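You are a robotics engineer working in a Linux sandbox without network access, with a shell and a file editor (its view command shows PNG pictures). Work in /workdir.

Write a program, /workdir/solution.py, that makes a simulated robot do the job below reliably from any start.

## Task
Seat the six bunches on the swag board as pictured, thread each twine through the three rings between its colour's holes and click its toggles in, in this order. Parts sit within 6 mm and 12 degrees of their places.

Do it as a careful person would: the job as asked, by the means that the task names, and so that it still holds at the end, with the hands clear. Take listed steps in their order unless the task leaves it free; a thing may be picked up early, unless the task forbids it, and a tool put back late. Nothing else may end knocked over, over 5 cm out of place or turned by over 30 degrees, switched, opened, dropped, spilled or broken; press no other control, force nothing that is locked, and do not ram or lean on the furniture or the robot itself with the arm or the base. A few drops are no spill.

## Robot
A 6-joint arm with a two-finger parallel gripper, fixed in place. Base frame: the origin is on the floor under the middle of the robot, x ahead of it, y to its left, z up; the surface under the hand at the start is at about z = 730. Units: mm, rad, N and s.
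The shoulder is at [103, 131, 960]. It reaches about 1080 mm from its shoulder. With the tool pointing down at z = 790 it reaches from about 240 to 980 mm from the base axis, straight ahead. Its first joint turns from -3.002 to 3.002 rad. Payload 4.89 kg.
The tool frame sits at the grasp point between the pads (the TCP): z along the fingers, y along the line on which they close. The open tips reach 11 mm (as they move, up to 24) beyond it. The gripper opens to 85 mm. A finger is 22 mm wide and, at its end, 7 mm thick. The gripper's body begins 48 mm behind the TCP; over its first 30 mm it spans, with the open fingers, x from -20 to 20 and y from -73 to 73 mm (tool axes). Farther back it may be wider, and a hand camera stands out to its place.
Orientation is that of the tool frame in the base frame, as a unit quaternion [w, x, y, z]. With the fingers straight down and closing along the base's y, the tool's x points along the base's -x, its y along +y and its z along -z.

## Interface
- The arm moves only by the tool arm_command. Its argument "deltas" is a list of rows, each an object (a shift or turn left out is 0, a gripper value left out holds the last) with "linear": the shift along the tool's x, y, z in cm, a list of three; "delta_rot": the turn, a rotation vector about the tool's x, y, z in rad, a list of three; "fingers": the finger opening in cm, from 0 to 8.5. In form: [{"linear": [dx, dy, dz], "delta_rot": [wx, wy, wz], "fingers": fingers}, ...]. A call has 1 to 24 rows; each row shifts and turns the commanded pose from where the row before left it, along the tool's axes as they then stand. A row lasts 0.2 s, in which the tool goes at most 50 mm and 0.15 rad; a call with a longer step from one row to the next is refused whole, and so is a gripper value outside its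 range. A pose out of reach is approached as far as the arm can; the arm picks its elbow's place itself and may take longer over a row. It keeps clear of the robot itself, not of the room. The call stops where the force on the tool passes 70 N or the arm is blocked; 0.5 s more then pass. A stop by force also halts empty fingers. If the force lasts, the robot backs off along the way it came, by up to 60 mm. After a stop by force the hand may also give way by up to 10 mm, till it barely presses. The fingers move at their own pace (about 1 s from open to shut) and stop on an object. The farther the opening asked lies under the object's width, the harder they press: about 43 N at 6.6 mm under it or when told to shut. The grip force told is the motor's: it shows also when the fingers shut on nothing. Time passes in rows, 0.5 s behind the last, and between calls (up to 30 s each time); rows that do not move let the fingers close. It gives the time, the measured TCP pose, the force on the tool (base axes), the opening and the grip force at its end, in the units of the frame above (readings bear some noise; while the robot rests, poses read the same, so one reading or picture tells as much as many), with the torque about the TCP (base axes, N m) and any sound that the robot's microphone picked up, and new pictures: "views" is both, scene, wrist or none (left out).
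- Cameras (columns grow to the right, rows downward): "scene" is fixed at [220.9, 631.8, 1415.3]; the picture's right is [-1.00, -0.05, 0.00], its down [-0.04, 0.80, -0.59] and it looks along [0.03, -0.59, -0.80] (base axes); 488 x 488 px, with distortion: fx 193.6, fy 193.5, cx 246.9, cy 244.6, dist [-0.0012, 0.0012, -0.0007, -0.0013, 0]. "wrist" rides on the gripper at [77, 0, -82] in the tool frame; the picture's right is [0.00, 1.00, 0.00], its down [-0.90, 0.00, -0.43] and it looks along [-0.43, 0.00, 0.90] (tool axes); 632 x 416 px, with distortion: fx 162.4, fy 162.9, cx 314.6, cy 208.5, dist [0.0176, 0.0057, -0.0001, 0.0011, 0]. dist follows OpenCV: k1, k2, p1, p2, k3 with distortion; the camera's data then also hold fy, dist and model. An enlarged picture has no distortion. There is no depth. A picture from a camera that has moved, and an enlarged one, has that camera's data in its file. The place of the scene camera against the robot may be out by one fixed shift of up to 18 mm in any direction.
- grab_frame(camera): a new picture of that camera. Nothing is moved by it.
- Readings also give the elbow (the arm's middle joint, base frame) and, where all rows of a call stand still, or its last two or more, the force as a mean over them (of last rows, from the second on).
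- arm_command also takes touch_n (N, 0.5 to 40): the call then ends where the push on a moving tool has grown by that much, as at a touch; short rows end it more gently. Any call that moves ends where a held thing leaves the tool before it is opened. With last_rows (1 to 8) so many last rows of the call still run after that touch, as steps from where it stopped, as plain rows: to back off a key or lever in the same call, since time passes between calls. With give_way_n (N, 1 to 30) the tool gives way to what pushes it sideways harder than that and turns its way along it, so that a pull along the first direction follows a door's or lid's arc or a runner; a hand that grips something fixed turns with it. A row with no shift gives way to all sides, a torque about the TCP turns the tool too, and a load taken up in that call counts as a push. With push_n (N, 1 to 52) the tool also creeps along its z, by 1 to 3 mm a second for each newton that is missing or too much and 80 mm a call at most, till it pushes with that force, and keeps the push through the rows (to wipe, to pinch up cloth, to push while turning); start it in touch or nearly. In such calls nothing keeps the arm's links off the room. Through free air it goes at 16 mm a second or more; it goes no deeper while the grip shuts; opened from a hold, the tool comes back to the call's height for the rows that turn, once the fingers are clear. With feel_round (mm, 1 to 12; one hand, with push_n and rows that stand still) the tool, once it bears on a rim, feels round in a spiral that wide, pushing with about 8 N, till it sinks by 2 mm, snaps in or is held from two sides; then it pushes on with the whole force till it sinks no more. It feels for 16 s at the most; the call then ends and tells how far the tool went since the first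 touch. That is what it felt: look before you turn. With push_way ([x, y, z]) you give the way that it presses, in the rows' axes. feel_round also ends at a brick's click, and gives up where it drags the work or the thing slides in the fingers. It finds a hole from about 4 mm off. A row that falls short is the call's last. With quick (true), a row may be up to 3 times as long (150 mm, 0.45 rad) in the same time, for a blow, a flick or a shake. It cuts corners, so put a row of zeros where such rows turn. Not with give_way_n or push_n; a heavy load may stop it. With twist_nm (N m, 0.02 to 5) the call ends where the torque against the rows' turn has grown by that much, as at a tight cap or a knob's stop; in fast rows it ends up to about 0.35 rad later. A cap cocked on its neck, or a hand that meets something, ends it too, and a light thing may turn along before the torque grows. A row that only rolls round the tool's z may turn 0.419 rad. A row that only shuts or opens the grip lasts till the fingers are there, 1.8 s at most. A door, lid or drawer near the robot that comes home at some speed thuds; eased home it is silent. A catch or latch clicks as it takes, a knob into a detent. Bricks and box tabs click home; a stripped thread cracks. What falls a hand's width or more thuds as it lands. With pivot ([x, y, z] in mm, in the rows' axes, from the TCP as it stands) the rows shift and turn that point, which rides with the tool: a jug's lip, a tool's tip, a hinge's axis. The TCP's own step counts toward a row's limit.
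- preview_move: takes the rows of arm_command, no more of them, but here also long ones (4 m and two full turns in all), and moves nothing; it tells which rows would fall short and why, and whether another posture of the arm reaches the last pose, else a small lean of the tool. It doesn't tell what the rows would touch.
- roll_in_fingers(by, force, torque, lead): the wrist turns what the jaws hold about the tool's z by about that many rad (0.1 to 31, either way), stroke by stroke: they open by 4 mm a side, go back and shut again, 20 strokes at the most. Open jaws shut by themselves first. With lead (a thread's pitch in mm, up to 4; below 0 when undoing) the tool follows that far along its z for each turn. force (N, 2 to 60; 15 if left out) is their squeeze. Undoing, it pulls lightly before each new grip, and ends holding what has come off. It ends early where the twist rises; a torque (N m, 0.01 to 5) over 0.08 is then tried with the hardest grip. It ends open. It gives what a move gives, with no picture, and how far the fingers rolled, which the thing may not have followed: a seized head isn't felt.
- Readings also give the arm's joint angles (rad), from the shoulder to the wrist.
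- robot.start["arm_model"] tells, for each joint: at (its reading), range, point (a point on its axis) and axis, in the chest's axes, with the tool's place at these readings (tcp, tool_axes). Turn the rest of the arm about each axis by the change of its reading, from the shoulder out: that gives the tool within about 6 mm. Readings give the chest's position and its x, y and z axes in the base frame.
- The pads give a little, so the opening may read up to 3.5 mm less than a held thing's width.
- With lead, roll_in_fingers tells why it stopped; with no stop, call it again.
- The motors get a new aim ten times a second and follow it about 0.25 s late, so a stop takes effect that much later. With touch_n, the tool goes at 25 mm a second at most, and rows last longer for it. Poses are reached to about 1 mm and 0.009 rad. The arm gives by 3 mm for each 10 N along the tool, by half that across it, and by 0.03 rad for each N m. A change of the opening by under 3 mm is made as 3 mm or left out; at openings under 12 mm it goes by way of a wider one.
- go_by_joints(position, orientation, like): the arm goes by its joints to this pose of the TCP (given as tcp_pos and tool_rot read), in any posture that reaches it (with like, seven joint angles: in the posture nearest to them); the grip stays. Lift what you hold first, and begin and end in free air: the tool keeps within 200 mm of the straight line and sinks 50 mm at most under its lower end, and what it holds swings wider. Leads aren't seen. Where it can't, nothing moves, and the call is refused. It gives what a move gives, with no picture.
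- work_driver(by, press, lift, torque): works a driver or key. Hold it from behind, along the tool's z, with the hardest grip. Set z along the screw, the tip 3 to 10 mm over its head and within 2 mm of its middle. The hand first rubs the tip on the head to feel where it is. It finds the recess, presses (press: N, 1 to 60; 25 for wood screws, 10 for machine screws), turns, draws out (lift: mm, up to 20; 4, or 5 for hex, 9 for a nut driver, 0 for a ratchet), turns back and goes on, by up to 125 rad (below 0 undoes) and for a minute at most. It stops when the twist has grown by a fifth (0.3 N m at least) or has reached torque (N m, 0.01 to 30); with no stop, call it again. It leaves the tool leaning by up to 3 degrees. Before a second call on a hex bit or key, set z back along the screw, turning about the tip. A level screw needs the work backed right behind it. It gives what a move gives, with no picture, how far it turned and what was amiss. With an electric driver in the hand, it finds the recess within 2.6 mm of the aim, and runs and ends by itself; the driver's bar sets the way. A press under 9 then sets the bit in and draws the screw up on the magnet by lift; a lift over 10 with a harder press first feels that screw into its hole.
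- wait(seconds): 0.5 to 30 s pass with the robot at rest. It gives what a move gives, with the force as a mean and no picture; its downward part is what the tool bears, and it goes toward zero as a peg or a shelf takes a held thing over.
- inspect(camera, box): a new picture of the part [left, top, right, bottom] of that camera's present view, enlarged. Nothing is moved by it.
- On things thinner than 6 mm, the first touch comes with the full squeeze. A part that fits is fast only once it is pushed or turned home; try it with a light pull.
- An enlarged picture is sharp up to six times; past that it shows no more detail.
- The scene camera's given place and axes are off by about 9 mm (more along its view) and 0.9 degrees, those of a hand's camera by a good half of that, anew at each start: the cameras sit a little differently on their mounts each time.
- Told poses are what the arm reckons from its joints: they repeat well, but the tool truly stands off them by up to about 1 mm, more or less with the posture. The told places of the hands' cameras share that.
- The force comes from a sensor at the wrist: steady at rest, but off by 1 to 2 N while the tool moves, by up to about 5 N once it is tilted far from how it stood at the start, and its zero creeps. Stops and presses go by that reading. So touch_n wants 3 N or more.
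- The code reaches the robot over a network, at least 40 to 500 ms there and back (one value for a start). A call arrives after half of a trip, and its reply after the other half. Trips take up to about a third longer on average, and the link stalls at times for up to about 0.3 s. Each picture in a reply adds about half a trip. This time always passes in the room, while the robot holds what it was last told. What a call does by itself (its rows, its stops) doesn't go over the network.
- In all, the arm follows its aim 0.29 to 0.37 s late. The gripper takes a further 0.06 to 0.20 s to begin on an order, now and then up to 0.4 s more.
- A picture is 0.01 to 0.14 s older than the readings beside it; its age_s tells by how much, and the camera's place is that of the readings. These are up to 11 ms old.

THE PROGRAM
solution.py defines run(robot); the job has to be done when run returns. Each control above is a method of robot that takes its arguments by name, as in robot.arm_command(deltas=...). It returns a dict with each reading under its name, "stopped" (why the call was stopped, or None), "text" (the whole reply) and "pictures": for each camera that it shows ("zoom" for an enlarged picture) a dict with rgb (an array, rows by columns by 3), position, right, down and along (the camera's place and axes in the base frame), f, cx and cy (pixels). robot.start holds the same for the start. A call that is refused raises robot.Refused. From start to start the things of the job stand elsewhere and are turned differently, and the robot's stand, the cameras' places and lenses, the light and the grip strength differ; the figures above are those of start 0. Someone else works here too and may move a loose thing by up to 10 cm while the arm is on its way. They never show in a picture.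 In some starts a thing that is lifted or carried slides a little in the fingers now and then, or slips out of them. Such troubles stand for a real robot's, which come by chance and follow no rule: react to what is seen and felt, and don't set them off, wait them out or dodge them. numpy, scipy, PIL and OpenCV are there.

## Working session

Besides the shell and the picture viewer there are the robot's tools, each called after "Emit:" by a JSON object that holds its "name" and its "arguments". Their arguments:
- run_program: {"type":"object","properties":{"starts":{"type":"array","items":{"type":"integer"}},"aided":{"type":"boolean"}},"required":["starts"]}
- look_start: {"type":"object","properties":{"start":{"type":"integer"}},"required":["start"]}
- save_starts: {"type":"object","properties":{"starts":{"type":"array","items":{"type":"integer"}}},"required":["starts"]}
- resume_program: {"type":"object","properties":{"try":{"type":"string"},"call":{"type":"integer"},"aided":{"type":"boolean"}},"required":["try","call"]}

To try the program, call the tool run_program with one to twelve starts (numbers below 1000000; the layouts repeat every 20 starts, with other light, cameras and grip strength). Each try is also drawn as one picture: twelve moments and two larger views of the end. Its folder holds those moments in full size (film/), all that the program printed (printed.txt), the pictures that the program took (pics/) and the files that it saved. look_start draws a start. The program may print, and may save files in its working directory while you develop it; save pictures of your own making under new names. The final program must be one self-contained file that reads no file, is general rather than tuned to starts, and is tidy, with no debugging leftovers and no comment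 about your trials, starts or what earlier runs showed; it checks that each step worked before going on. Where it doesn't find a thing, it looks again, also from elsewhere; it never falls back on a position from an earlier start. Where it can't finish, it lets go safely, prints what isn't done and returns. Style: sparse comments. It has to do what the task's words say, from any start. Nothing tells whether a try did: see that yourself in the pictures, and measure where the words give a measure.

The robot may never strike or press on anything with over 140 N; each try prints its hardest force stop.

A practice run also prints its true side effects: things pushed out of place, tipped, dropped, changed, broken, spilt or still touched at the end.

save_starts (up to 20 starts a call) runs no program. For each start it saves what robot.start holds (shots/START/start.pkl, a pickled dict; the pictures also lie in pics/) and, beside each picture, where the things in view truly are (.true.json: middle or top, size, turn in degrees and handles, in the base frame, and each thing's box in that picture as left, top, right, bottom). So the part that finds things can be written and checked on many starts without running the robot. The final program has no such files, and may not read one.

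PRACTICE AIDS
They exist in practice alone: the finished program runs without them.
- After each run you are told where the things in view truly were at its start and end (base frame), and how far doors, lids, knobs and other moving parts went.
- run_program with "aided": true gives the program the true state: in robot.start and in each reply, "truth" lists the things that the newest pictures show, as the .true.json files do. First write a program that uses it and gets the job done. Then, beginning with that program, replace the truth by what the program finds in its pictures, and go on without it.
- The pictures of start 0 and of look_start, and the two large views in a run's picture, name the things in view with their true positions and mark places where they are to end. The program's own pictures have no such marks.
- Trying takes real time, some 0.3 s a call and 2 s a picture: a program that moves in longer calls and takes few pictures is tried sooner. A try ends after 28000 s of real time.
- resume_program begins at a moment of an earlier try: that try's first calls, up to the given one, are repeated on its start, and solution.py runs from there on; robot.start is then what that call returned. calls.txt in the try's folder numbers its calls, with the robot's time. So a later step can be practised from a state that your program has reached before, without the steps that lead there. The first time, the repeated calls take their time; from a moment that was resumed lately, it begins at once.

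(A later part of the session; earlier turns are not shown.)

View /workdir/pics/a.png

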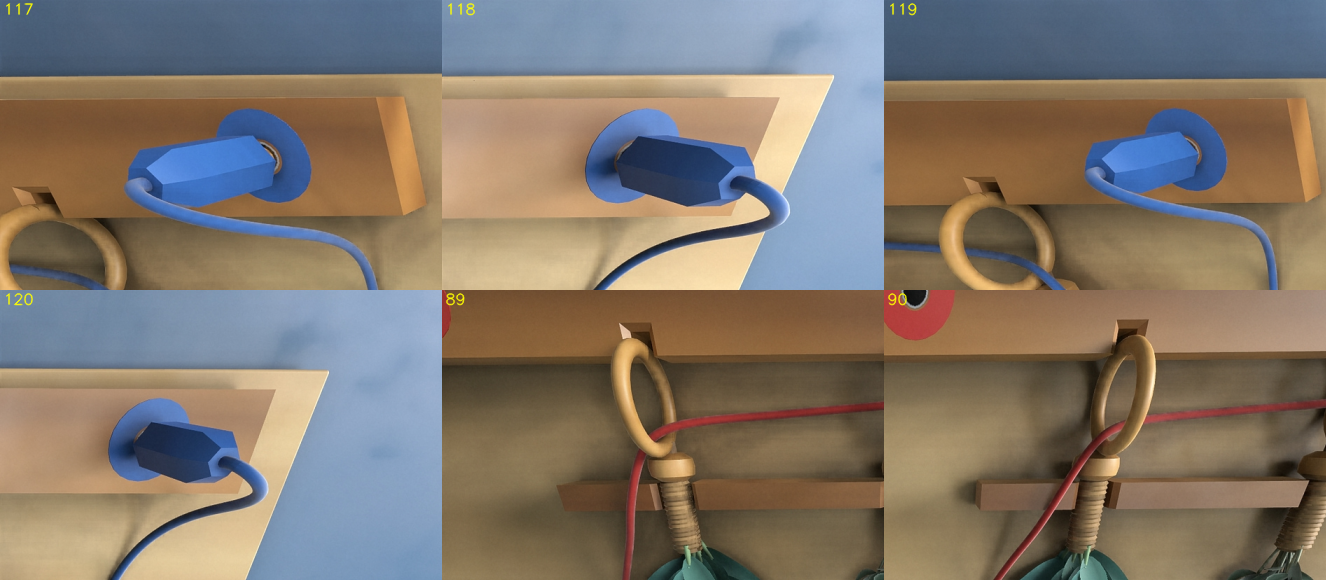

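```bash
cd /workdir && wc -l src/*.py dev/*.py && cat src/a_core.py src/e_arm.py
```

```text
   185 src/a_core.py
   110 src/b_board.py
   150 src/c_bunch.py
   163 src/d_toggle.py
   178 src/e_arm.py
   115 src/f_room.py
    48 src/g_locate.py
   572 src/h_job.py
    68 dev/base.py
    59 dev/base2.py
    48 dev/cal0.py
    29 dev/data.py
    22 dev/e1.py
    20 dev/e10.py
    32 dev/e2.py
    19 dev/e3.py
    15 dev/e4.py
    39 dev/e5.py
    58 dev/e6.py
    14 dev/e7.py
    52 dev/e8.py
    46 dev/e9.py
    14 dev/full.py
    44 dev/hook.py
    42 dev/hook2.py
    31 dev/meas.py
    27 dev/meas2.py
    12 dev/mont.py
    12 dev/res.py
    15 dev/sh.py
    14 dev/t_board.py
    38 dev/t_bunch.py
    19 dev/t_col.py
    13 dev/t_grip.py
    16 dev/t_tog.py
    20 dev/t_tog2.py
    17 dev/t_x.py
  2376 total
"""Seat six bunches on the swag board, thread both twines and click their toggles in.

Work is done in the board's frame, in mm: u along the board toward the blue end,
v toward the rail with the holes, z up from the board's face.
"""
from functools import cached_property

import cv2
import numpy as np
from scipy import ndimage
from scipy.optimize import least_squares
from scipy.spatial.transform import Rotation

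BOARD_HALF = (410.0, 180.0)
BOARD_THICKNESS = 11.0
TABLE_HEIGHT = 730.0
RAIL_TOP = 16.0
RAIL_EDGE = 141.4
# Boxes as (u0, u1, v0, v1, top): the rail with the holes, the rail with the notches.
RAILS = ((-380.0, 380.0, RAIL_EDGE, 174.0, RAIL_TOP), (-320.0, 320.0, 90.0, 100.0, 13.0))
HOLE_V = 158.0
HOLES = (("red", -345.0), ("red", -28.0), ("blue", 28.0), ("blue", 345.0))
DISC_RADIUS = 12.4
SLOTS = (-275.0, -185.0, -95.0, 95.0, 185.0, 275.0)
SEAT_V = 128.0
RING_RADIUS, RING_TUBE, RING_HEIGHT = 15.5, 2.6, 18.2

TIP = 24.0
FINGER_HALF_WIDTH, FINGER_THICKNESS = 11.0, 7.0
CAMERA_IN_TOOL = np.array([77.0, 0.0, -82.0])
UP = np.array([0.0, 0.0, 1.0])


class Failed(Exception):
    pass


def vec(*values):
    return np.array(values, float)


def unit(v):
    return v / np.linalg.norm(v)


def turn(rotvec):
    return cv2.Rodrigues(np.asarray(rotvec, float))[0]


def rotvec_of(matrix):
    return Rotation.from_matrix(matrix).as_rotvec()


def rot_x(angle):
    return turn((angle, 0, 0))


def rot_y(angle):
    return turn((0, angle, 0))


def rot_z(angle):
    return turn((0, 0, angle))


def wrap(angle):
    return (angle + np.pi) % (2 * np.pi) - np.pi


def heading(direction):
    return float(np.arctan2(direction[1], direction[0]))


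def pointing_down(yaw, tilt=0.0, roll=0.0):
    """Tool axes with the camera's side toward yaw; a positive tilt swings the tips to that side."""
    return rot_z(yaw) @ np.diag([1.0, -1.0, -1.0]) @ rot_x(roll) @ rot_y(tilt)


class Frame:
    """A level frame within the robot's base frame."""

    def __init__(self, origin=(0, 0, 0), yaw=0.0):
        self.origin, self.yaw, self.axes = np.array(origin, float), yaw, rot_z(yaw)

    def from_base(self, points):
        return (np.asarray(points, float) - self.origin) @ self.axes

    def to_base(self, points):
        return np.asarray(points, float) @ self.axes.T + self.origin


class View:
    """A picture with its camera's pose in a frame, corrected by the camera's mounting error."""

    def __init__(self, picture, frame, mount=np.zeros(6), hand=()):
        self.picture, self.rgb, self.hand = picture, picture["rgb"], hand
        told = np.array([picture["right"], picture["down"], picture["along"]], float).T
        left, _, right = np.linalg.svd(told)
        told = left @ right
        self.eye = frame.from_base(picture["position"] + told @ mount[:3])
        self.axes = frame.axes.T @ told @ turn(mount[3:])
        self.f = picture["f"]
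        self.centre = vec(picture["cx"], picture["cy"])
        self.dist = picture.get("dist")

    def project(self, points):
        local = (np.asarray(points, float) - self.eye) @ self.axes
        flat = local[..., :2] / np.maximum(local[..., 2:], 1e-3)
        if self.dist is not None:
            r2 = np.minimum((flat ** 2).sum(-1, keepdims=True), 9.0)
            flat = flat * (1 + self.dist[0] * r2 + self.dist[1] * r2 ** 2)
        return self.centre + self.f * flat

    def rays(self, pixels):
        flat = (np.asarray(pixels, float) - self.centre) / self.f
        return np.concatenate([flat, np.ones_like(flat[..., :1])], -1) @ self.axes.T

    def on_level(self, pixels, z):
        rays = self.rays(pixels)
        return self.eye + rays * (z - self.eye[2]) / rays[..., 2:]

    def on_plane(self, pixels, point, normal):
        rays = self.rays(pixels)
        return self.eye + rays * ((point - self.eye) @ normal) / (rays @ normal)[..., None]

    def shows(self, pixels, margin=1):
        height, width = self.rgb.shape[:2]
        x, y = pixels[..., 0], pixels[..., 1]
        return (x >= margin) & (y >= margin) & (x < width - 1 - margin) & (y < height - 1 - margin)

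    def scale_at(self, point):
        """Pixels to the millimetre."""
        return self.f / max((point - self.eye) @ self.axes[:, 2], 1.0)

    @cached_property
    def logs(self):
        return np.log(cv2.GaussianBlur(self.rgb.astype(np.float32), (0, 0), 0.9) + 6)

    @cached_property
    def free(self):
        """1 where the hand does not hide the scene."""
        return 1 - self.covered_by(self.hand)

    def covered_by(self, solids):
        mask = np.zeros(self.rgb.shape[:2], np.uint8)
        for corners in solids:
            cv2.fillConvexPoly(mask, cv2.convexHull(np.int32(np.round(np.clip(self.project(corners), -9999, 9999)))), 1)
        return np.float32(mask)

    @cached_property
    def edges(self):
        """Thin edges as (cos, sin) of twice their normal's angle, weighted by how distinct they are."""
        red, green, blue = np.moveaxis(cv2.GaussianBlur(self.logs, (0, 0), 0.8), -1, 0)
        layers = np.dstack([0.3 * red + 0.5 * green + 0.2 * blue, 2 * (red - green), 1.5 * (green - blue)])
        dx, dy = cv2.Sobel(layers, -1, 1, 0) / 8, cv2.Sobel(layers, -1, 0, 1) / 8
        xx, yy, xy = (dx * dx).sum(-1), (dy * dy).sum(-1), (dx * dy).sum(-1)
        size, angle = np.sqrt(xx + yy), 0.5 * np.arctan2(2 * xy, xx - yy)
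        pixels = np.stack(np.meshgrid(np.arange(size.shape[1]), np.arange(size.shape[0])), -1)
        across = np.stack([np.cos(angle), np.sin(angle)], -1)
        crest = (size >= self.sample(size, pixels + across)) & (size >= self.sample(size, pixels - across))
        weight = crest * size ** 2 / (size ** 2 + (1.5 * np.median(size) + 0.006) ** 2)
        weight *= cv2.erode(self.free, np.ones((5, 5)))
        return np.float32(np.dstack([weight * np.cos(2 * angle), weight * np.sin(2 * angle)]))

    def sample(self, image, pixels):
        flat = np.clip(pixels.reshape(-1, 2), -9, 9999).astype(np.float32)
        padded = np.pad(flat, ((0, -len(flat) % 1024), (0, 0))).reshape(-1, 1024, 2)
        values = cv2.remap(image, padded, None, cv2.INTER_LINEAR, borderMode=cv2.BORDER_REPLICATE)
        return values.reshape(-1, *image.shape[2:])[:len(flat)].reshape(pixels.shape[:-1] + image.shape[2:])


def floor_under(points):
    """The height of the board's face or, beside it, of the table."""
    return np.where((np.abs(points[..., :2]) < BOARD_HALF).all(-1), 0.0, -BOARD_THICKNESS)


def box_corners(xs, ys, zs):
    return vec(*[(x, y, z) for x in xs for y in ys for z in zs])


def level_grid(low, high, cell, z):
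    x, y = np.meshgrid(np.arange(low[0], high[0], cell), np.arange(low[1], high[1], cell))
    return np.stack([x, y, np.full_like(x, z, dtype=float)], -1)


# ---------------------------------------------------------------- the arm

WRIST_LENGTH, WRIST_ASIDE, WRIST_LINK = 242.0, 134.0, 100.0
TWIST_LIMIT = 3.0
FOREARM_HEIGHT = 92.0


class Pose:
    """Where the middle of the shut fingertips is, and how the tool is turned (see pointing_down)."""

    def __init__(self, tip, yaw, tilt=0.0, roll=0.0):
        self.tip, self.angles = np.array(tip, float), vec(yaw, tilt, roll)
        self.axes = pointing_down(yaw, tilt, roll)
        self.tcp = self.tip - TIP * self.axes[:, 2]

    @classmethod
    def of(cls, tip, axes):
        yaw = heading(np.cross(UP, axes[:, 1]))
        rest = pointing_down(yaw).T @ axes
        return cls(tip, yaw, np.arctan2(rest[0, 2], rest[0, 0]), np.arctan2(rest[2, 1], rest[1, 1]))

    @classmethod
    def viewing(cls, target, distance, yaw, slant=0.0, tilt=0.0, roll=0.0):
        """The camera is that far from the target; a positive slant puts it toward the fingers in the picture."""
        axes = pointing_down(yaw, tilt, roll)
        eye = target - distance * axes @ vec(-np.sin(slant), 0, np.cos(slant))
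        return cls(eye + axes @ (TIP * UP - CAMERA_IN_TOOL), yaw, tilt, roll)

    def at(self, tip):
        return Pose(tip, *self.angles)

    def shifted(self, shift):
        return self.at(self.tip + shift)

    def at_height(self, z):
        return self.at(vec(self.tip[0], self.tip[1], z))

    def to_tool(self, points):
        return (points - self.tip) @ self.axes

    def from_tool(self, points):
        return self.tip + points @ self.axes.T

    def hand(self, opening):
        """The gripper as convex solids."""
        gap, solids = opening / 2, []
        for side in (-1, 1):
            pad = box_corners((-11.3, 11.3), (gap - 0.3, gap + 7.5), (0.3, -38))
            back = np.vstack([box_corners((-9, 9), (gap + 5, gap + 13), (-10,)),
                              box_corners((-14, 14), (gap + 3, gap + 22), (-40,))])
            links = np.vstack([box_corners((-20, 20), (gap - 1, gap + 36), (-36,)),
                               box_corners((-22, 22), (0, 75), (-85,))])
            solids += [self.from_tool(part * vec(1, side, 1)) for part in (pad, back, links)]
        return solids


class Arm:
    def __init__(self, robot):
        self.robot, self.frame, self.mount = robot, Frame(), np.zeros(6)
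        self.lens = robot.start["pictures"]["wrist"]
        self.shoulder = np.array(robot.start["arm_model"]["point"][0], float)
        self.read(robot.start)
        self.aim = self.pose

    def read(self, reply):
        self.reply = reply
        w, x, y, z = reply["tool_rot"]
        axes = self.frame.axes.T @ Rotation.from_quat([x, y, z, w]).as_matrix()
        self.pose = Pose.of(self.frame.from_base(reply["tcp_pos"]) + TIP * axes[:, 2], axes)
        self.force = np.array(reply["force"]) @ self.frame.axes
        self.opening = reply["opening"]
        return reply

    def use_frame(self, frame):
        tip, (yaw, tilt, roll) = self.frame.to_base(self.aim.tip), self.aim.angles
        self.aim = Pose(frame.from_base(tip), yaw + self.frame.yaw - frame.yaw, tilt, roll)
        self.frame = frame
        self.read(self.reply)

    def wrist(self, pose):
        """The middle of the wrist, and the direction from there to the forearm's end."""
        middle = pose.tcp - WRIST_LENGTH * pose.axes[:, 2]
        x, y, _ = middle - self.frame.from_base(self.shoulder)
        pan = np.arctan2(y, x) - np.arcsin(min(WRIST_ASIDE / np.hypot(x, y), 1))
        return middle, unit(np.cross(vec(-np.sin(pan), np.cos(pan), 0), pose.axes[:, 2]))

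    def twist(self, pose):
        """How far the last joint is from the middle of its range."""
        inward = self.wrist(pose)[1] @ pose.axes
        return float(np.arctan2(inward[1], inward[0]))

    def in_range(self, pose):
        twist = self.twist(pose)
        return Pose(pose.tip, pose.angles[0] - twist + np.clip(twist, -TWIST_LIMIT, TWIST_LIMIT), *pose.angles[1:])

    def can(self, *goals):
        """Whether the arm can go through the goals with its forearm well above the work."""
        if any(middle[2] + WRIST_LINK * inward[2] < FOREARM_HEIGHT for middle, inward in map(self.wrist, goals)):
            return False
        rows = self.rows(self.route(goals, 250.0, 0.55))
        return len(rows) <= 24 and "short" not in self.robot.preview_move(deltas=rows)["text"]

    def path(self, start, goal, step, turn_step):
        change = goal.angles - start.angles
        twisted = self.twist(goal) - self.twist(start)
        change[0] = twisted + wrap(change[0] - twisted)
        way = np.linalg.norm(goal.tip - start.tip) + TIP * np.abs(change[1:]).sum()
        way += TIP * abs(change[0]) * max(np.abs(start.angles[1:]).sum(), np.abs(goal.angles[1:]).sum())
        count = int(np.ceil(max(way / step, np.abs(change).sum() / turn_step, 1)))
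        return [Pose(start.tip + (goal.tip - start.tip) * share, *(start.angles + change * share))
                for share in np.arange(1, count + 1) / count]

    def route(self, goals, step, turn_step):
        poses = [self.aim]
        for goal in goals:
            poses += self.path(poses[-1], goal, step, turn_step)
        return poses

    @staticmethod
    def rows(poses):
        return [{"linear": ((b.tcp - a.tcp) @ a.axes / 10).tolist(), "delta_rot": rotvec_of(a.axes.T @ b.axes).tolist()}
                for a, b in zip(poses, poses[1:])]

    def move(self, *goals, step=40.0, turn_step=0.14, fingers=None, **options):
        """Go through the goals; True if the tool got there without being stopped."""
        poses = self.route(goals, step, turn_step)
        rows = self.rows(poses) + ([] if options else [{}])
        if fingers is not None:
            rows[0]["fingers"] = fingers / 10
        for first in range(0, len(rows), 24):
            reply = self.read(self.robot.arm_command(deltas=rows[first:first + 24], **options))
            aim = poses[min(first + 24, len(poses) - 1)]
            off, tilted = self.pose.tip - aim.tip, rotvec_of(self.pose.axes @ aim.axes.T)
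            if reply["stopped"] or np.linalg.norm(off) > 3.5 or np.linalg.norm(tilted) > 0.04:
                pressing = not reply["stopped"] and np.linalg.norm(self.force) > 7
                self.aim = aim if pressing else self.pose
                return False
        self.aim = Pose.of(aim.tip + 0.5 * off, turn(0.3 * tilted) @ aim.axes)
        return True

    def feel_round(self, way):
        """Push that way and feel round in a spiral till the held thing sinks in."""
        self.read(self.robot.arm_command(deltas=[{}], push_n=8, feel_round=5, push_way=(way @ self.aim.axes).tolist()))
        self.aim = self.pose

    def set_fingers(self, opening):
        self.read(self.robot.arm_command(deltas=[{"fingers": opening / 10}]))
        return self.opening

    def wait(self, seconds=0.5):
        return self.read(self.robot.wait(seconds=seconds))

    def camera(self):
        """A view without a picture, for where the hand camera now stands."""
        start = self.robot.start
        w, x, y, z = start["tool_rot"]
        change = self.frame.axes @ self.pose.axes @ Rotation.from_quat([x, y, z, w]).as_matrix().T
        moved = {name: change @ self.lens[name] for name in ("right", "down", "along")}
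        moved["position"] = self.frame.to_base(self.pose.tcp) + change @ (self.lens["position"] - start["tcp_pos"])
        return View({**self.lens, **moved}, self.frame, self.mount)

    def look(self, points=None, margin=0.0):
        """The hand camera's picture, enlarged to the given points and a margin round them."""
        if points is None:
            return self.view_of(self.robot.grab_frame(camera="wrist")["pictures"]["wrist"])
        points = np.atleast_2d(points)
        pixels = self.camera().project(np.vstack([points + margin * side for side in np.vstack([np.eye(3), -np.eye(3)])]))
        size = np.array(self.lens["rgb"].shape[1::-1], float)
        low, high = np.clip(pixels.min(0), 0, size), np.clip(pixels.max(0), 0, size)
        half = size / 2 * np.clip(((high - low) / size).max(), 1 / 6, 1)
        middle = np.clip((low + high) / 2, half, size - half)
        box = [int(round(value)) for value in (*(middle - half), *(middle + half))]
        return self.view_of(self.robot.inspect(camera="wrist", box=box)["pictures"]["zoom"])

    def view_of(self, picture):
        return View(picture, self.frame, self.mount, self.pose.hand(self.opening))
```

```bash
cd /workdir && cat src/h_job.py
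```

```text
# ---------------------------------------------------------------- the job

CRUISE = 66.0
SEAT_HEIGHT = 17.8
STEEP = np.radians(52)
CHANNEL_MIDDLE = (RAILS[0][2] + RAILS[1][3]) / 2
REST_SHORT = 5.2
GRIP_WIDTHS = {"body": (11.5, 16.5), "pin": (4.5, 7.5), "twine": (1.2, 5.0)}
# The room asked for the fingers on successive attempts; now and then they may brush a rail.
LEAST_GAPS = (0.2, 0.2, 0.2, -1.0) * 5
TOGGLE_SECTIONS = vec((REAR, 4.0), (SHOULDER, TOGGLE_FLAT), (FACE, TOGGLE_FLAT), (PIN_END, PIN_RADIUS))
# For each twine: the hole of the toggle that leads, that of the other, and its bunches in the order of threading.
TWINES = {"red": (1, 0, ("teal", "white", "red")), "blue": (2, 3, ("black", "purple", "green"))}


def level(yaw):
    return vec(np.cos(yaw), np.sin(yaw), 0)


def apart(a, b):
    return float(np.linalg.norm((a - b)[:2]))


def seat_of(name):
    return Part((SLOTS[list(LEAVES).index(name)], SEAT_V, SEAT_HEIGHT, 0, 0, TO_RAIL))


def is_seated(name, bunch):
    off = bunch.place - seat_of(name).place
    off[3:] = np.degrees(wrap(off[3:]))
    return bool((np.abs(off - vec(0, 0.8, 0, 0, 0, 0)) < (2.5, 3.0, 2.2, 12, 4.5, 5)).all())


def side_of(hole):
    return np.sign(HOLES[hole][1])


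def standing_in(hole, lift=0.0):
    return Part((*(hole_place(hole) + (FACE + lift) * UP), 0, -np.pi / 2, 0))


def crossing(toggle, ring):
    """Where along its length a toggle passes through a ring, or None."""
    normal = ring.axes[:, 1]
    if abs(toggle.axis @ normal) < 0.4:
        return None
    along = (ring.middle - toggle.middle) @ normal / (toggle.axis @ normal)
    inside = np.linalg.norm(toggle.at((along, 0, 0)) - ring.middle) < RING_RADIUS - 2
    return along if inside and REAR - 3 < along < PIN_END + 3 else None


class Job:
    def __init__(self, robot):
        self.arm = Arm(robot)
        self.overview = []
        self.bunches, self.toggles = {}, {}
        self.seated, self.threaded, self.clicked = set(), set(), set()

    # ------------------------------------------------------------ moving and looking

    def obstacles(self, but=None):
        return np.vstack([np.zeros((0, 4))]
                         + [balls_of(part, BUNCH_BALLS) for name, part in self.bunches.items() if name != but]
                         + [balls_of(part, TOGGLE_BALLS) for hole, part in self.toggles.items() if hole != but])

    def way_to(self, goal):
        start = self.arm.aim
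        return [start.at_height(max(start.tip[2], CRUISE - 4)), goal.at_height(max(goal.tip[2], CRUISE - 4)), goal]

    def go(self, goal, fingers=None):
        way = self.way_to(self.arm.in_range(goal))
        way = [pose for pose, last in zip(way, [self.arm.aim] + way) if pose is way[1] or abs(pose.tip[2] - last.tip[2]) > 1]
        return self.arm.move(*way, fingers=fingers)

    def look_at(self, target, yaw, aside, margin, distance=160.0):
        pose = Pose.viewing(target + aside * level(yaw + np.pi / 2), distance, yaw, 0.12)
        self.go(pose.at_height(max(pose.tip[2], CRUISE)), fingers=26)
        return self.arm.look(target, margin)

    def survey(self, shift=0.0):
        self.overview = []
        for side in (-1, 1):
            self.go(Pose((side * (210 + shift), -100 + shift, 200), TO_RAIL), fingers=26)
            self.overview.append(self.arm.look(box_corners((-side * 30, side * 480), (-250, 180), (0,))))

    def take(self, part, grip, opening, widths, still_there):
        """Close the fingers on a part; how it is then held, or None."""
        arm = self.arm
        grip = arm.in_range(grip)
        closing = grip.axes[:, 1]
        back = unit(UP - closing[2] * closing)
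        above = grip.shifted(back * max(30, 48 - grip.tip[2]) / back[2])
        if not self.go(above, fingers=opening) or not still_there(arm.look(part.middle, 40)):
            return None
        arm.move(grip, step=5, touch_n=4)
        if np.linalg.norm(arm.pose.tip - grip.tip) < 2.2:
            if widths[0] < arm.set_fingers(0) < widths[1]:
                return Hold(arm.pose, part)
            arm.set_fingers(opening)
        arm.move(above, step=12)
        return None

    def carry(self, *goals, **options):
        """Move with a part in the fingers; False if it was lost or the move was stopped."""
        width = self.arm.opening
        return self.arm.move(*map(self.arm.in_range, goals), **options) and abs(self.arm.opening - width) < 2.5

    def release(self, opening):
        arm = self.arm
        arm.set_fingers(opening)
        back = -arm.aim.axes[:, 2]
        arm.move(arm.aim.shifted(back * np.clip((50 - arm.aim.tip[2]) / back[2], 30, 55)), step=12)

    # ------------------------------------------------------------ the bunches

    def measure_bunch(self, guess):
        target = guess.at((-18, 0, 0))
        yaw = guess.yaw + np.pi * (abs(self.arm.twist(Pose(guess.middle, guess.yaw))) > 2.2)
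        bunch = fit_bunch([self.look_at(target, yaw, aside, 48) for aside in (-70, 70)], guess, 6.0)
        return bunch if bunch.score > 0.5 else None

    def leaf_spots(self, name):
        spots = [(share * (1 if (np.abs(spot[:2]) < BOARD_HALF).all() else 0.45), spot)
                 for share, spot in find_leaves(self.overview, name)
                 if all(apart(spot, seat_of(other).at(LEAF_OFFSET)) > 40 for other in self.seated - {name})]
        return [spot for _, spot in sorted(spots, key=lambda pair: -pair[0])]

    def bunch_at(self, name, spot):
        """The bunch of that colour whose leaves lie near a spot, or None."""
        for yaw in (TO_RAIL, -TO_RAIL):
            view = self.look_at(spot, yaw, 35, 125, 200.0)
            shares = {other: find_leaves([view], other, spot - 70, spot + 70)[:1] for other in LEAVES}
            if not shares[name]:
                return None
            share, leaves = shares[name][0]
            if any(found and found[0][0] > share and apart(found[0][1], leaves) < 25 for found in shares.values()):
                return None
            guess = bunch_round_leaves(view, leaves)[0]
            if guess.score > 0.3 and (bunch := self.measure_bunch(guess)):
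                return bunch
        return None

    def find_bunch(self, name):
        if name in self.bunches:
            bunch = self.bunch_at(name, self.bunches[name].at(LEAF_OFFSET))
            if bunch:
                return bunch
            self.survey()
        for attempt in range(3):
            for spot in self.leaf_spots(name)[:attempt + 1]:
                bunch = self.bunch_at(name, spot)
                if bunch:
                    return bunch
            self.survey(-40.0 * attempt)
        raise Failed(f"the {name} bunch was not found")

    def place_bunch(self, name, bunch):
        arm, seat = self.arm, seat_of(name)
        roll = np.clip(bunch.roll, -0.6, 0.6) * (abs(bunch.roll) > 0.15)
        axes = spin(roll, 0 * roll, bunch.yaw) @ np.diag([1.0, -1.0, -1.0])
        grip = Pose.of(bunch.middle - 2 * axes[:, 2], axes)
        if grip.from_tool(CAMERA_IN_TOOL)[1] < -BOARD_HALF[1] - 40:
            grip = Pose.of(grip.tip, axes @ rot_z(np.pi))
        hold = self.take(bunch, grip, 26, (3.0, 7.0),
                         lambda view: edge_match([view], bunch.middle, 2.0)(bunch.place[None])[0] > 0.2)
        if hold is None:
            return
        down = hold.pose(seat.middle, seat.yaw)
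        lift = 46 if apart(bunch.middle, seat.middle) > 15 or abs(wrap(bunch.yaw - seat.yaw)) > 0.3 else 20
        if self.carry(arm.aim.at_height(down.tip[2] + lift), step=15) and self.carry(down.shifted(lift * UP), step=30):
            self.carry(down.shifted(18 * UP), step=15)
        if arm.opening > 3:
            self.carry(arm.aim.at_height(down.tip[2] - 2), step=4, touch_n=5)
        self.bunches[name] = hold.part(arm.pose)
        self.release(20)

    def seat(self, name):
        for _ in range(7):
            bunch = self.measure_bunch(self.bunches[name]) if name in self.bunches else None
            self.bunches[name] = bunch = bunch or self.find_bunch(name)
            if is_seated(name, bunch):
                self.seated.add(name)
                return
            self.seated.discard(name)
            self.place_bunch(name, bunch)
        raise Failed(f"the {name} bunch would not go into its seat")

    def seat_all(self):
        self.survey()
        while len(self.seated) < len(LEAVES):
            waiting = [name for name in LEAVES if name not in self.seated]
            spots = {name: spot for name in waiting for spot in self.leaf_spots(name)[:1]}
            self.seat(max(waiting, key=lambda name: min(
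                [130] + [apart(spot, seat_of(name).at(LEAF_OFFSET)) for other, spot in spots.items() if other != name])))

    # ------------------------------------------------------------ the toggles

    def toggle_spots_in(self, views, hole, z=TOGGLE_FLAT):
        colour, rings = HOLES[hole][0], list(self.bunches.values())
        others = [part.middle for other, part in self.toggles.items() if other != hole and HOLES[other][0] == colour]
        return [spot for view in views for spot in toggle_spots(view, colour, rings, z)
                if (np.abs(spot[:2]) < vec(*BOARD_HALF) + 70).all() and all(apart(spot, other) > 20 for other in others)
                and all(apart(spot, bunch.at(LEAF_OFFSET)) > 45 for bunch in rings)]

    def measure_toggle(self, hole, near, yaw):
        for _ in range(3):
            first = self.look_at(near, yaw, -48, 42)
            spot = min(self.toggle_spots_in([first], hole, near[2]), key=lambda spot: apart(spot, near), default=None)
            if spot is None:
                return None
            if apart(spot, near) < 20:
                views = [first, self.look_at(spot, yaw, 48, 42)]
                toggle = toggle_at_spot(views, HOLES[hole][0], list(self.bunches.values()), spot)
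                if toggle.score > 0.72:
                    return toggle
                spot, yaw = (toggle.middle if toggle.score > 0.4 else spot), yaw + 0.6
            near = spot
        return None

    def toggle_candidates(self, hole):
        near = self.toggles[hole].middle
        yield near
        yield from sorted(self.toggle_spots_in([self.look_at(near, TO_RAIL, 30, 140, 220.0)], hole),
                          key=lambda spot: apart(spot, near))[:2]
        for shift in (0.0, 60.0):
            self.survey(shift)
            yield from sorted(self.toggle_spots_in(self.overview, hole), key=lambda spot: apart(spot, near))[:3]

    def find_toggle(self, hole):
        yaw = self.toggles[hole].yaw
        for spot in self.toggle_candidates(hole):
            toggle = self.measure_toggle(hole, spot, yaw)
            if toggle:
                self.toggles[hole] = toggle
                return toggle
        raise Failed(f"a {HOLES[hole][0]} toggle was not found")

    def find_twine(self, colour):
        """Tell its two toggles apart: the one nearer to the rings will lead."""
        lead, tail, _ = TWINES[colour]
        for attempt in range(4):
            spots = self.toggle_spots_in(self.overview, lead)
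            spots = [spot for i, spot in enumerate(spots) if all(apart(spot, other) > 20 for other in spots[:i])]
            if len(spots) >= 2:
                for hole, spot in zip((lead, tail), sorted(spots[:2], key=lambda spot: abs(spot[0]))):
                    self.toggles[hole] = Part((*spot, 0, 0, -TO_RAIL))
                return
            self.survey(30.0 * attempt)
        raise Failed(f"the {colour} twine was not found")

    def take_toggle(self, hole, toggle, grip, part="body", opening=21.0):
        def still_there(view):
            return ToggleMatch([view], HOLES[hole][0], list(self.bunches.values()), toggle.middle).quality(toggle.place) > 0.3
        return self.take(toggle, grip, opening, GRIP_WIDTHS[part], still_there)

    def let_toggle_go(self, hole, hold):
        self.toggles[hole] = hold.part(self.arm.pose)
        self.release(max(self.arm.opening + 4.5, 12))

    def best_grip(self, hole, toggle, parts, least_gap):
        """The best grip on one of those parts of a toggle that the arm can reach, as (pose, part, opening), or None."""
        balls = self.obstacles(hole)
        grips = [(*grip, part) for part in parts for grip in
                 toggle_grips(end_for_end(toggle) if part == "twine" else toggle, part != "body", balls)[:6]]
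        for _, gap, pose, opening, part in sorted(grips, key=lambda grip: -grip[0]):
            if gap > least_gap and self.arm.can(*self.way_to(self.arm.in_range(pose))):
                return pose, part, opening
        return None

    def landings(self, hole, u):
        """Where a toggle may be laid near u, each as (spot, heading), the best first."""
        side, rail = side_of(hole), vec(u, HOLE_V - 1.5, RAIL_TOP)
        if abs(u) > SLOTS[-1]:
            return [(vec(side * (SLOTS[-1] + 80), v, 0), TO_RAIL + side * turned) for v, turned in ((60, 0.9), (10, 0.4), (60, 1.5))]
        if abs(u) > SLOTS[3]:
            return [(rail, TO_RAIL + side * turned) for turned in (np.pi / 2, 1.9)]
        places = [(rail, TO_RAIL + side * 0.6), (rail, TO_RAIL + side * np.pi / 2),
                  (vec(side * 12, 50, 0), TO_RAIL + side * 0.3), (vec(0, 50, 0), TO_RAIL - side * 1.0)]
        return sorted(places, key=lambda place: self.steep_grip(hole, Part((*(place[0] + TOGGLE_FLAT * UP), 0, 0, place[1]))) is None)

    def way_down(self, hole, hold, spot, yaw):
        """Poses that bring a held toggle down on the level surface at a spot, with the least drop."""
        pitches = np.radians(np.arange(-32, 33, 4))
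        lifts = 0.4 - (np.sin(pitches)[:, None] * TOGGLE_SECTIONS[:, 0] - np.cos(pitches)[:, None] * TOGGLE_SECTIONS[:, 1]).min(1)
        poses = [hold.pose(spot + lift * UP, yaw, pitch) for lift, pitch in zip(lifts, pitches)]
        extra = np.maximum(1.2 - clearances(poses, self.arm.opening + 5, self.obstacles(hole)), 0)
        best = np.argmin(lifts + extra)
        down = self.arm.in_range(poses[best].shifted(extra[best] * UP))
        height = max(down.tip[2] + 9, self.arm.aim.tip[2], 52 * (apart(down.tip, self.arm.aim.tip) > 60))
        return [self.arm.aim.at_height(height), down.at_height(height), down.shifted(9 * UP), down]

    def lay(self, hole, hold, u):
        ways = [self.way_down(hole, hold, *landing) for landing in self.landings(hole, u)]
        *way, down = next((way for way in ways if self.arm.can(*way)), ways[-1])
        self.carry(*way, step=12)
        if self.arm.opening > 2:
            self.carry(down if apart(self.arm.aim.tip, down.tip) < 4 else self.arm.aim.at_height(down.tip[2]), step=4, touch_n=4)
        self.let_toggle_go(hole, hold)

    def tow(self, hole, toggle, length):
        """Draw a toggle backward by its twine; False if there is no room to take that."""
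        grip = self.best_grip(hole, toggle, ["twine"], -0.5)
        hold = grip and self.take_toggle(hole, toggle, *grip)
        if hold:
            back = vec(-np.sign(toggle.axis[0]) * length, 0, 0.7)
            back[1] = np.clip(CHANNEL_MIDDLE - toggle.at((REAR, 0, 0))[1], -0.2 * length, 0.2 * length)
            self.carry(self.arm.aim.shifted(back), step=3, touch_n=6)
            self.let_toggle_go(hole, hold)
        return grip is not None

    def roll_over(self, hole, toggle, point):
        """Roll a toggle away from the nearer rail by one facet, with the slanted fingertips on its upper edge."""
        arm, balls = self.arm, self.obstacles(hole)
        out = np.sign(point[1] - CHANNEL_MIDDLE)
        wall, top = (RAILS[0][2], RAILS[0][4]) if out > 0 else (RAILS[1][3], RAILS[1][4])
        edge = point + vec(0, out * TOGGLE_RIDGE / 2 / max(abs(toggle.axis[0]), 0.5), TOGGLE_FLAT)
        for tilt in np.radians((-28, 55, 45)):
            slope = -tilt % (np.pi / 2)
            across = vec(0, out * np.cos(slope), -np.sin(slope))
            corner = edge + across * min(6.0, (vec(edge[0], wall, top) - edge) @ across - 0.9)
            pose = Pose(corner, TO_RAIL, out * tilt)
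            poses = [pose.shifted(vec(aside, 0, 0) + FINGER_HALF_WIDTH * np.sign(out * tilt) * pose.axes[:, 0])
                     for aside in (0, -4, 4, -8, 8)]
            pose = next((pose for pose, gap in zip(poses, clearances(poses, 0, balls)) if gap > 0.4), None)
            if pose and arm.can(*self.way_to(pose)):
                self.go(pose.shifted(9 * UP), fingers=0)
                arm.move(pose.shifted(-3 * UP), step=2, touch_n=3)
                arm.move(arm.aim.shifted(vec(0, -12.5 * out, -0.8)), step=1.5, touch_n=15)
                arm.move(arm.aim.at_height(56), step=8)
                return True
        return False

    def line_up(self, hole, toggle):
        """Close the fingers on a toggle's upper facets, to bring it to the middle between the rails."""
        arm = self.arm
        pose = min((Pose((toggle.at((2.5, 0, 0))[0], CHANNEL_MIDDLE, 10.7), yaw) for yaw in (0, np.pi)),
                   key=lambda pose: abs(arm.twist(pose)))
        if clearances([pose], 26, self.obstacles(hole))[0] < 0.3:
            return False
        self.go(pose.at_height(22), fingers=26)
        arm.move(pose, step=3, touch_n=4)
        arm.set_fingers(9.5)
        self.release(18)
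        return True

    def make_room(self, hole, toggle):
        """Shift a toggle that the fingers cannot take where it lies."""
        if RAILS[1][3] < toggle.middle[1] < RAILS[0][2]:
            for ring in self.bunches.values():
                ahead = (ring.middle[0] - toggle.middle[0]) * np.sign(toggle.axis[0])
                wanted = 8 if ahead < 5 else 44
                if -12 < ahead < wanted - 2 and self.tow(hole, toggle, wanted - ahead):
                    return
            ends = toggle.at([(x, 0, 0) for x in (-7, 12)])
            off = np.abs(ends[:, 1] - CHANNEL_MIDDLE)
            point = 0.2 * ends[off.argmin()] + 0.8 * ends[off.argmax()] if abs(toggle.axis[1]) > 0.15 else ends.mean(0)
            if off.max() > 6.5 and self.roll_over(hole, toggle, point) or off.max() > 1.5 and self.line_up(hole, toggle):
                return
        self.tow(hole, toggle, 20)

    def fetch(self, hole, toggle, u, least_gap):
        """Take a toggle in whatever way there is room for, and lay it where it can be taken properly."""
        toggle = lying_flat(toggle) or toggle
        grip = self.best_grip(hole, toggle, ["body", "pin"], least_gap)
        if grip is None:
            return self.make_room(hole, toggle)
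        hold = self.take_toggle(hole, toggle, *grip)
        if hold and self.carry(self.arm.aim.at_height(max(self.arm.aim.tip[2] + 8, 44)), step=10):
            self.lay(hole, hold, u)
        elif hold:
            self.let_toggle_go(hole, hold)

    def rear_grip(self, hole, toggle):
        """An upright grip that leaves the front of a toggle free to enter a ring; or None."""
        toggle = lying_flat(toggle)
        grip = toggle and Pose(toggle.at((0.5 - FINGER_HALF_WIDTH, 0, -3)), toggle.yaw)
        if grip and clearances([grip], 21, self.obstacles(hole))[0] > 0.5 and self.arm.can(*self.way_to(self.arm.in_range(grip))):
            return grip
        return None

    def feed(self, hole, toggle, grip, ring):
        """Bring a toggle into a ring, pin first, and leave it resting on its rear; True if it got there."""
        arm, side = self.arm, side_of(hole)
        hold = self.take_toggle(hole, lying_flat(toggle), grip)
        if hold is None:
            return False
        ahead = heading((-side, 0))
        middle = vec(ring.middle[0] + side * REST_SHORT, ring.middle[1] - 0.3, RAIL_TOP + 4.3)
        before = hold.pose(middle + vec(31 * side, 0, 0), ahead)
        at_hand = apart(toggle.middle, vec(ring.middle[0] + side * 46, HOLE_V, 0)) < 18 and abs(wrap(toggle.yaw - ahead)) < 0.5
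        height = 27 if at_hand else 49
        way = []
        if abs(ring.middle[0]) > SLOTS[-2] + 20 and toggle.middle[1] < 0:
            lane, height = side * (SLOTS[-1] + 75), 27 if abs(toggle.middle[0]) > SLOTS[-1] + 55 else 49
            way = [hold.pose(vec(lane, 0, height + 3), ahead + wrap(toggle.yaw - ahead) / 2),
                   hold.pose(vec(lane - 10 * side, middle[1] - 4, height + 3), ahead)]
        end = hold.pose(middle, ahead)
        entered = False
        if self.carry(arm.aim.at_height(height), step=10) and self.carry(*way, before.at_height(height), before, step=18):
            self.carry(end, step=4, touch_n=4)
            entered = abs(arm.pose.tip[0] - end.tip[0]) < 3.0
        if not entered and arm.opening > 11:
            if apart(arm.aim.tip, end.tip) < 33:
                self.carry(before, before.at_height(30), step=8)
            self.lay(hole, hold, ring.middle[0] + side * 46)
        else:
            self.let_toggle_go(hole, hold)
        return entered

    def draw(self, hole, toggle, ring, least_gap):
        """Take a toggle that rests in a ring, draw it out on the side where it was taken and lay it on the rail."""
        arm = self.arm
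        grip = self.best_grip(hole, toggle, ["pin"], least_gap) or self.best_grip(hole, toggle, ["body"], least_gap)
        if grip is None:
            return self.make_room(hole, toggle)
        hold = self.take_toggle(hole, toggle, *grip)
        if hold is None:
            return
        out = np.sign(grip[0].tip[0] - ring.middle[0])
        along = crossing(toggle, ring)
        length = along - REAR if out * toggle.axis[0] > 0 else PIN_END - along
        slope = unit(vec(out, 0, max(toggle.axis[2] * np.sign(out * toggle.axis[0]), 0)))
        start, clear = arm.aim, (length + 3) * slope + 3 * UP
        if (self.carry(start.shifted(4 * slope + 2 * UP), start.shifted(clear), step=5)
                and self.carry(start.shifted(clear + vec(12 * out, 0, 0)).at_height(max(arm.aim.tip[2], 30)), step=6)):
            self.lay(hole, hold, ring.middle[0] + out * 44)
        else:
            self.let_toggle_go(hole, hold)

    def thread(self, colour):
        lead, _, names = TWINES[colour]
        side = side_of(lead)
        self.find_twine(colour)
        toggle = self.find_toggle(lead)
        for name in names:
            ring, entered = self.bunches[name], False
            for least_gap in LEAST_GAPS:
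                if crossing(toggle, ring) is not None:
                    entered = True
                    self.draw(lead, toggle, ring, least_gap)
                elif entered and side * (toggle.middle[0] - ring.middle[0]) < 0:
                    break
                elif grip := self.rear_grip(lead, toggle):
                    entered = self.feed(lead, toggle, grip, ring)
                else:
                    entered = False
                    self.fetch(lead, toggle, ring.middle[0] + side * 46, least_gap)
                toggle = self.find_toggle(lead)
            else:
                raise Failed(f"the {colour} twine would not go through the ring of the {name} bunch")
        self.threaded.add(colour)

    # ------------------------------------------------------------ the holes

    def lift_in_hole(self, hole):
        """How far a toggle that stands in its hole is from home, or None if none stands there."""
        home = standing_in(hole)
        views = [self.look_at(home.middle, TO_RAIL, aside, 34, 140.0) for aside in (-115, 115)]
        match = ToggleMatch(views, HOLES[hole][0], list(self.bunches.values()), home.middle)
        starts = [standing_in(hole, lift).place + vec(0, 0, 0, roll, 0, 0) for lift in (0, 2, 4, 7) for roll in (0, 0.35, 0.7)]
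        place, _ = search(match, vec(*starts), vec(0.8, 0.8, 1.5, 0.15, 0, 0), 8, 80)
        upright = match.quality(place) > 0.6 and apart(place[:3], home.middle) < 4
        return place[2] - home.middle[2] if upright else None

    def steep_grip(self, hole, toggle):
        """A grip from behind, so that a quarter turn of the wrist stands the toggle on its pin; or None."""
        toggle = lying_flat(toggle)
        if toggle is None:
            return None
        grip = self.arm.in_range(Pose((0, 0, 0), toggle.yaw, STEEP))
        grip = self.arm.in_range(grip.at(toggle.at((-3, 0, -5)) + FINGER_HALF_WIDTH * grip.axes[:, 0]))
        if clearances([grip], 21, self.obstacles(hole))[0] > 0.8 and self.arm.can(*self.way_to(grip)):
            return grip
        return None

    def way_to_hole(self, hole, hold):
        """Poses that bring a held toggle upright over its hole, with the hand leaning where there is room."""
        arm, side = self.arm, side_of(hole)
        over = standing_in(hole, PIN_END - FACE + 4).middle
        outer = abs(over[0]) > SLOTS[-1]
        toggle = hold.part(arm.pose)
        way = [hold.pose(vec(*toggle.middle[:2], 64), toggle.yaw, -hold.lean)]
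        for turned in np.radians((0, 25, -25, 50, -50, 75, -75, 100, -100, 130, -130, 160, -160)):
            yaw = TO_RAIL + side * (-turned if outer else np.radians(115) + turned)
            near = vec(side * (SLOTS[-1] + 78), 100, 64) if outer else vec(*over[:2], 64)
            ends = [hold.pose(near, yaw, -hold.lean), hold.pose(over + 18 * UP, yaw, -np.pi / 2), hold.pose(over, yaw, -np.pi / 2)]
            down = ends[-1].shifted(-14 * UP)
            if (abs(arm.twist(down)) < TWIST_LIMIT and clearances([down], 22, self.obstacles(hole))[0] > 2
                    and arm.can(*way, *ends, down, down.shifted(-45 * down.axes[:, 2]))):
                return way + ends
        raise Failed(f"the arm cannot stand a toggle over a {HOLES[hole][0]} hole")

    def insert(self, hole, hold):
        """Put a held toggle's pin into its hole and push; False if the pin is still out and the toggle in hand."""
        arm = self.arm
        way = self.way_to_hole(hole, hold)
        if not self.carry(*way, step=22):
            return arm.opening < 11
        bottom = arm.aim.shifted(-30 * UP)

        def depth():
            return RAIL_TOP - hold.part(arm.pose).at((PIN_END, 0, 0))[2]

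        self.carry(bottom, step=1.5, touch_n=8)
        if depth() < 4 and arm.opening > 11:
            arm.feel_round(-UP)
        if depth() < 4 and arm.opening > 11:
            self.carry(way[-2], way[-3], step=12)
            return False
        self.carry(arm.aim.shifted(-22 * UP), step=1.5, touch_n=22)
        return True

    def press_home(self, hole):
        """Press on the shoulders of a toggle that stands in its hole, with the twine between the fingers."""
        arm, top = self.arm, standing_in(hole, 4).at((REAR, 0, 0))
        views = [self.look_at(top, TO_RAIL, aside, 34, 130.0) for aside in (-100, 100)]
        yaws = np.radians(np.arange(0, 360, 15))
        points = top + vec(*[[radius * level(yaw) + rise * UP for radius in (7, 10, 13) for rise in (-2, 2, 6, 10)] for yaw in yaws])
        seen = np.min([view.sample(toggle_evidence(view, HOLES[hole][0], []), view.project(points)) for view in views], 0)
        yaw = yaws[seen.sum(1).argmax()]
        above = min((Pose(top + 22 * UP, yaw + flip) for flip in (0, np.pi)), key=lambda pose: abs(arm.twist(pose)))
        self.go(above, fingers=9.5)
        arm.move(above.shifted(-38 * UP), step=2, touch_n=24)
        arm.move(above, step=8, fingers=16)

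    def plug(self, hole):
        outer = abs(HOLES[hole][1]) > SLOTS[-1]
        landing = side_of(hole) * (SLOTS[-1] + 46 if outer else SLOTS[3] - 44)
        self.clicked.discard(hole)
        for least_gap in LEAST_GAPS:
            if apart(self.toggles[hole].middle, hole_place(hole)) < 8:
                lift = self.lift_in_hole(hole)
                if lift is not None:
                    self.toggles[hole] = standing_in(hole, lift)
                    if lift < 2.0:
                        self.clicked.add(hole)
                        return
                    self.press_home(hole)
                    continue
            toggle = self.find_toggle(hole)
            grip = self.steep_grip(hole, toggle)
            if grip is None:
                self.fetch(hole, toggle, landing, least_gap)
                continue
            hold = self.take_toggle(hole, lying_flat(toggle), grip)
            if hold is None:
                continue
            if not self.carry(self.arm.aim.shifted(22 * UP), step=10) or self.insert(hole, hold):
                self.toggles[hole] = hold.part(self.arm.pose)
                self.release(22)
            else:
                self.lay(hole, hold, landing)
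        raise Failed(f"a {HOLES[hole][0]} toggle would not click in")

    def work(self):
        locate_board(self.arm)
        self.seat_all()
        self.survey()
        for colour in TWINES:
            self.thread(colour)
        for name in LEAVES:
            self.seat(name)
        for lead, tail, _ in TWINES.values():
            self.plug(tail)
            self.plug(lead)
        for name in LEAVES:
            self.seat(name)
        for hole in range(len(HOLES)):
            self.plug(hole)
        self.go(Pose((0, 0, 180), TO_RAIL))
```

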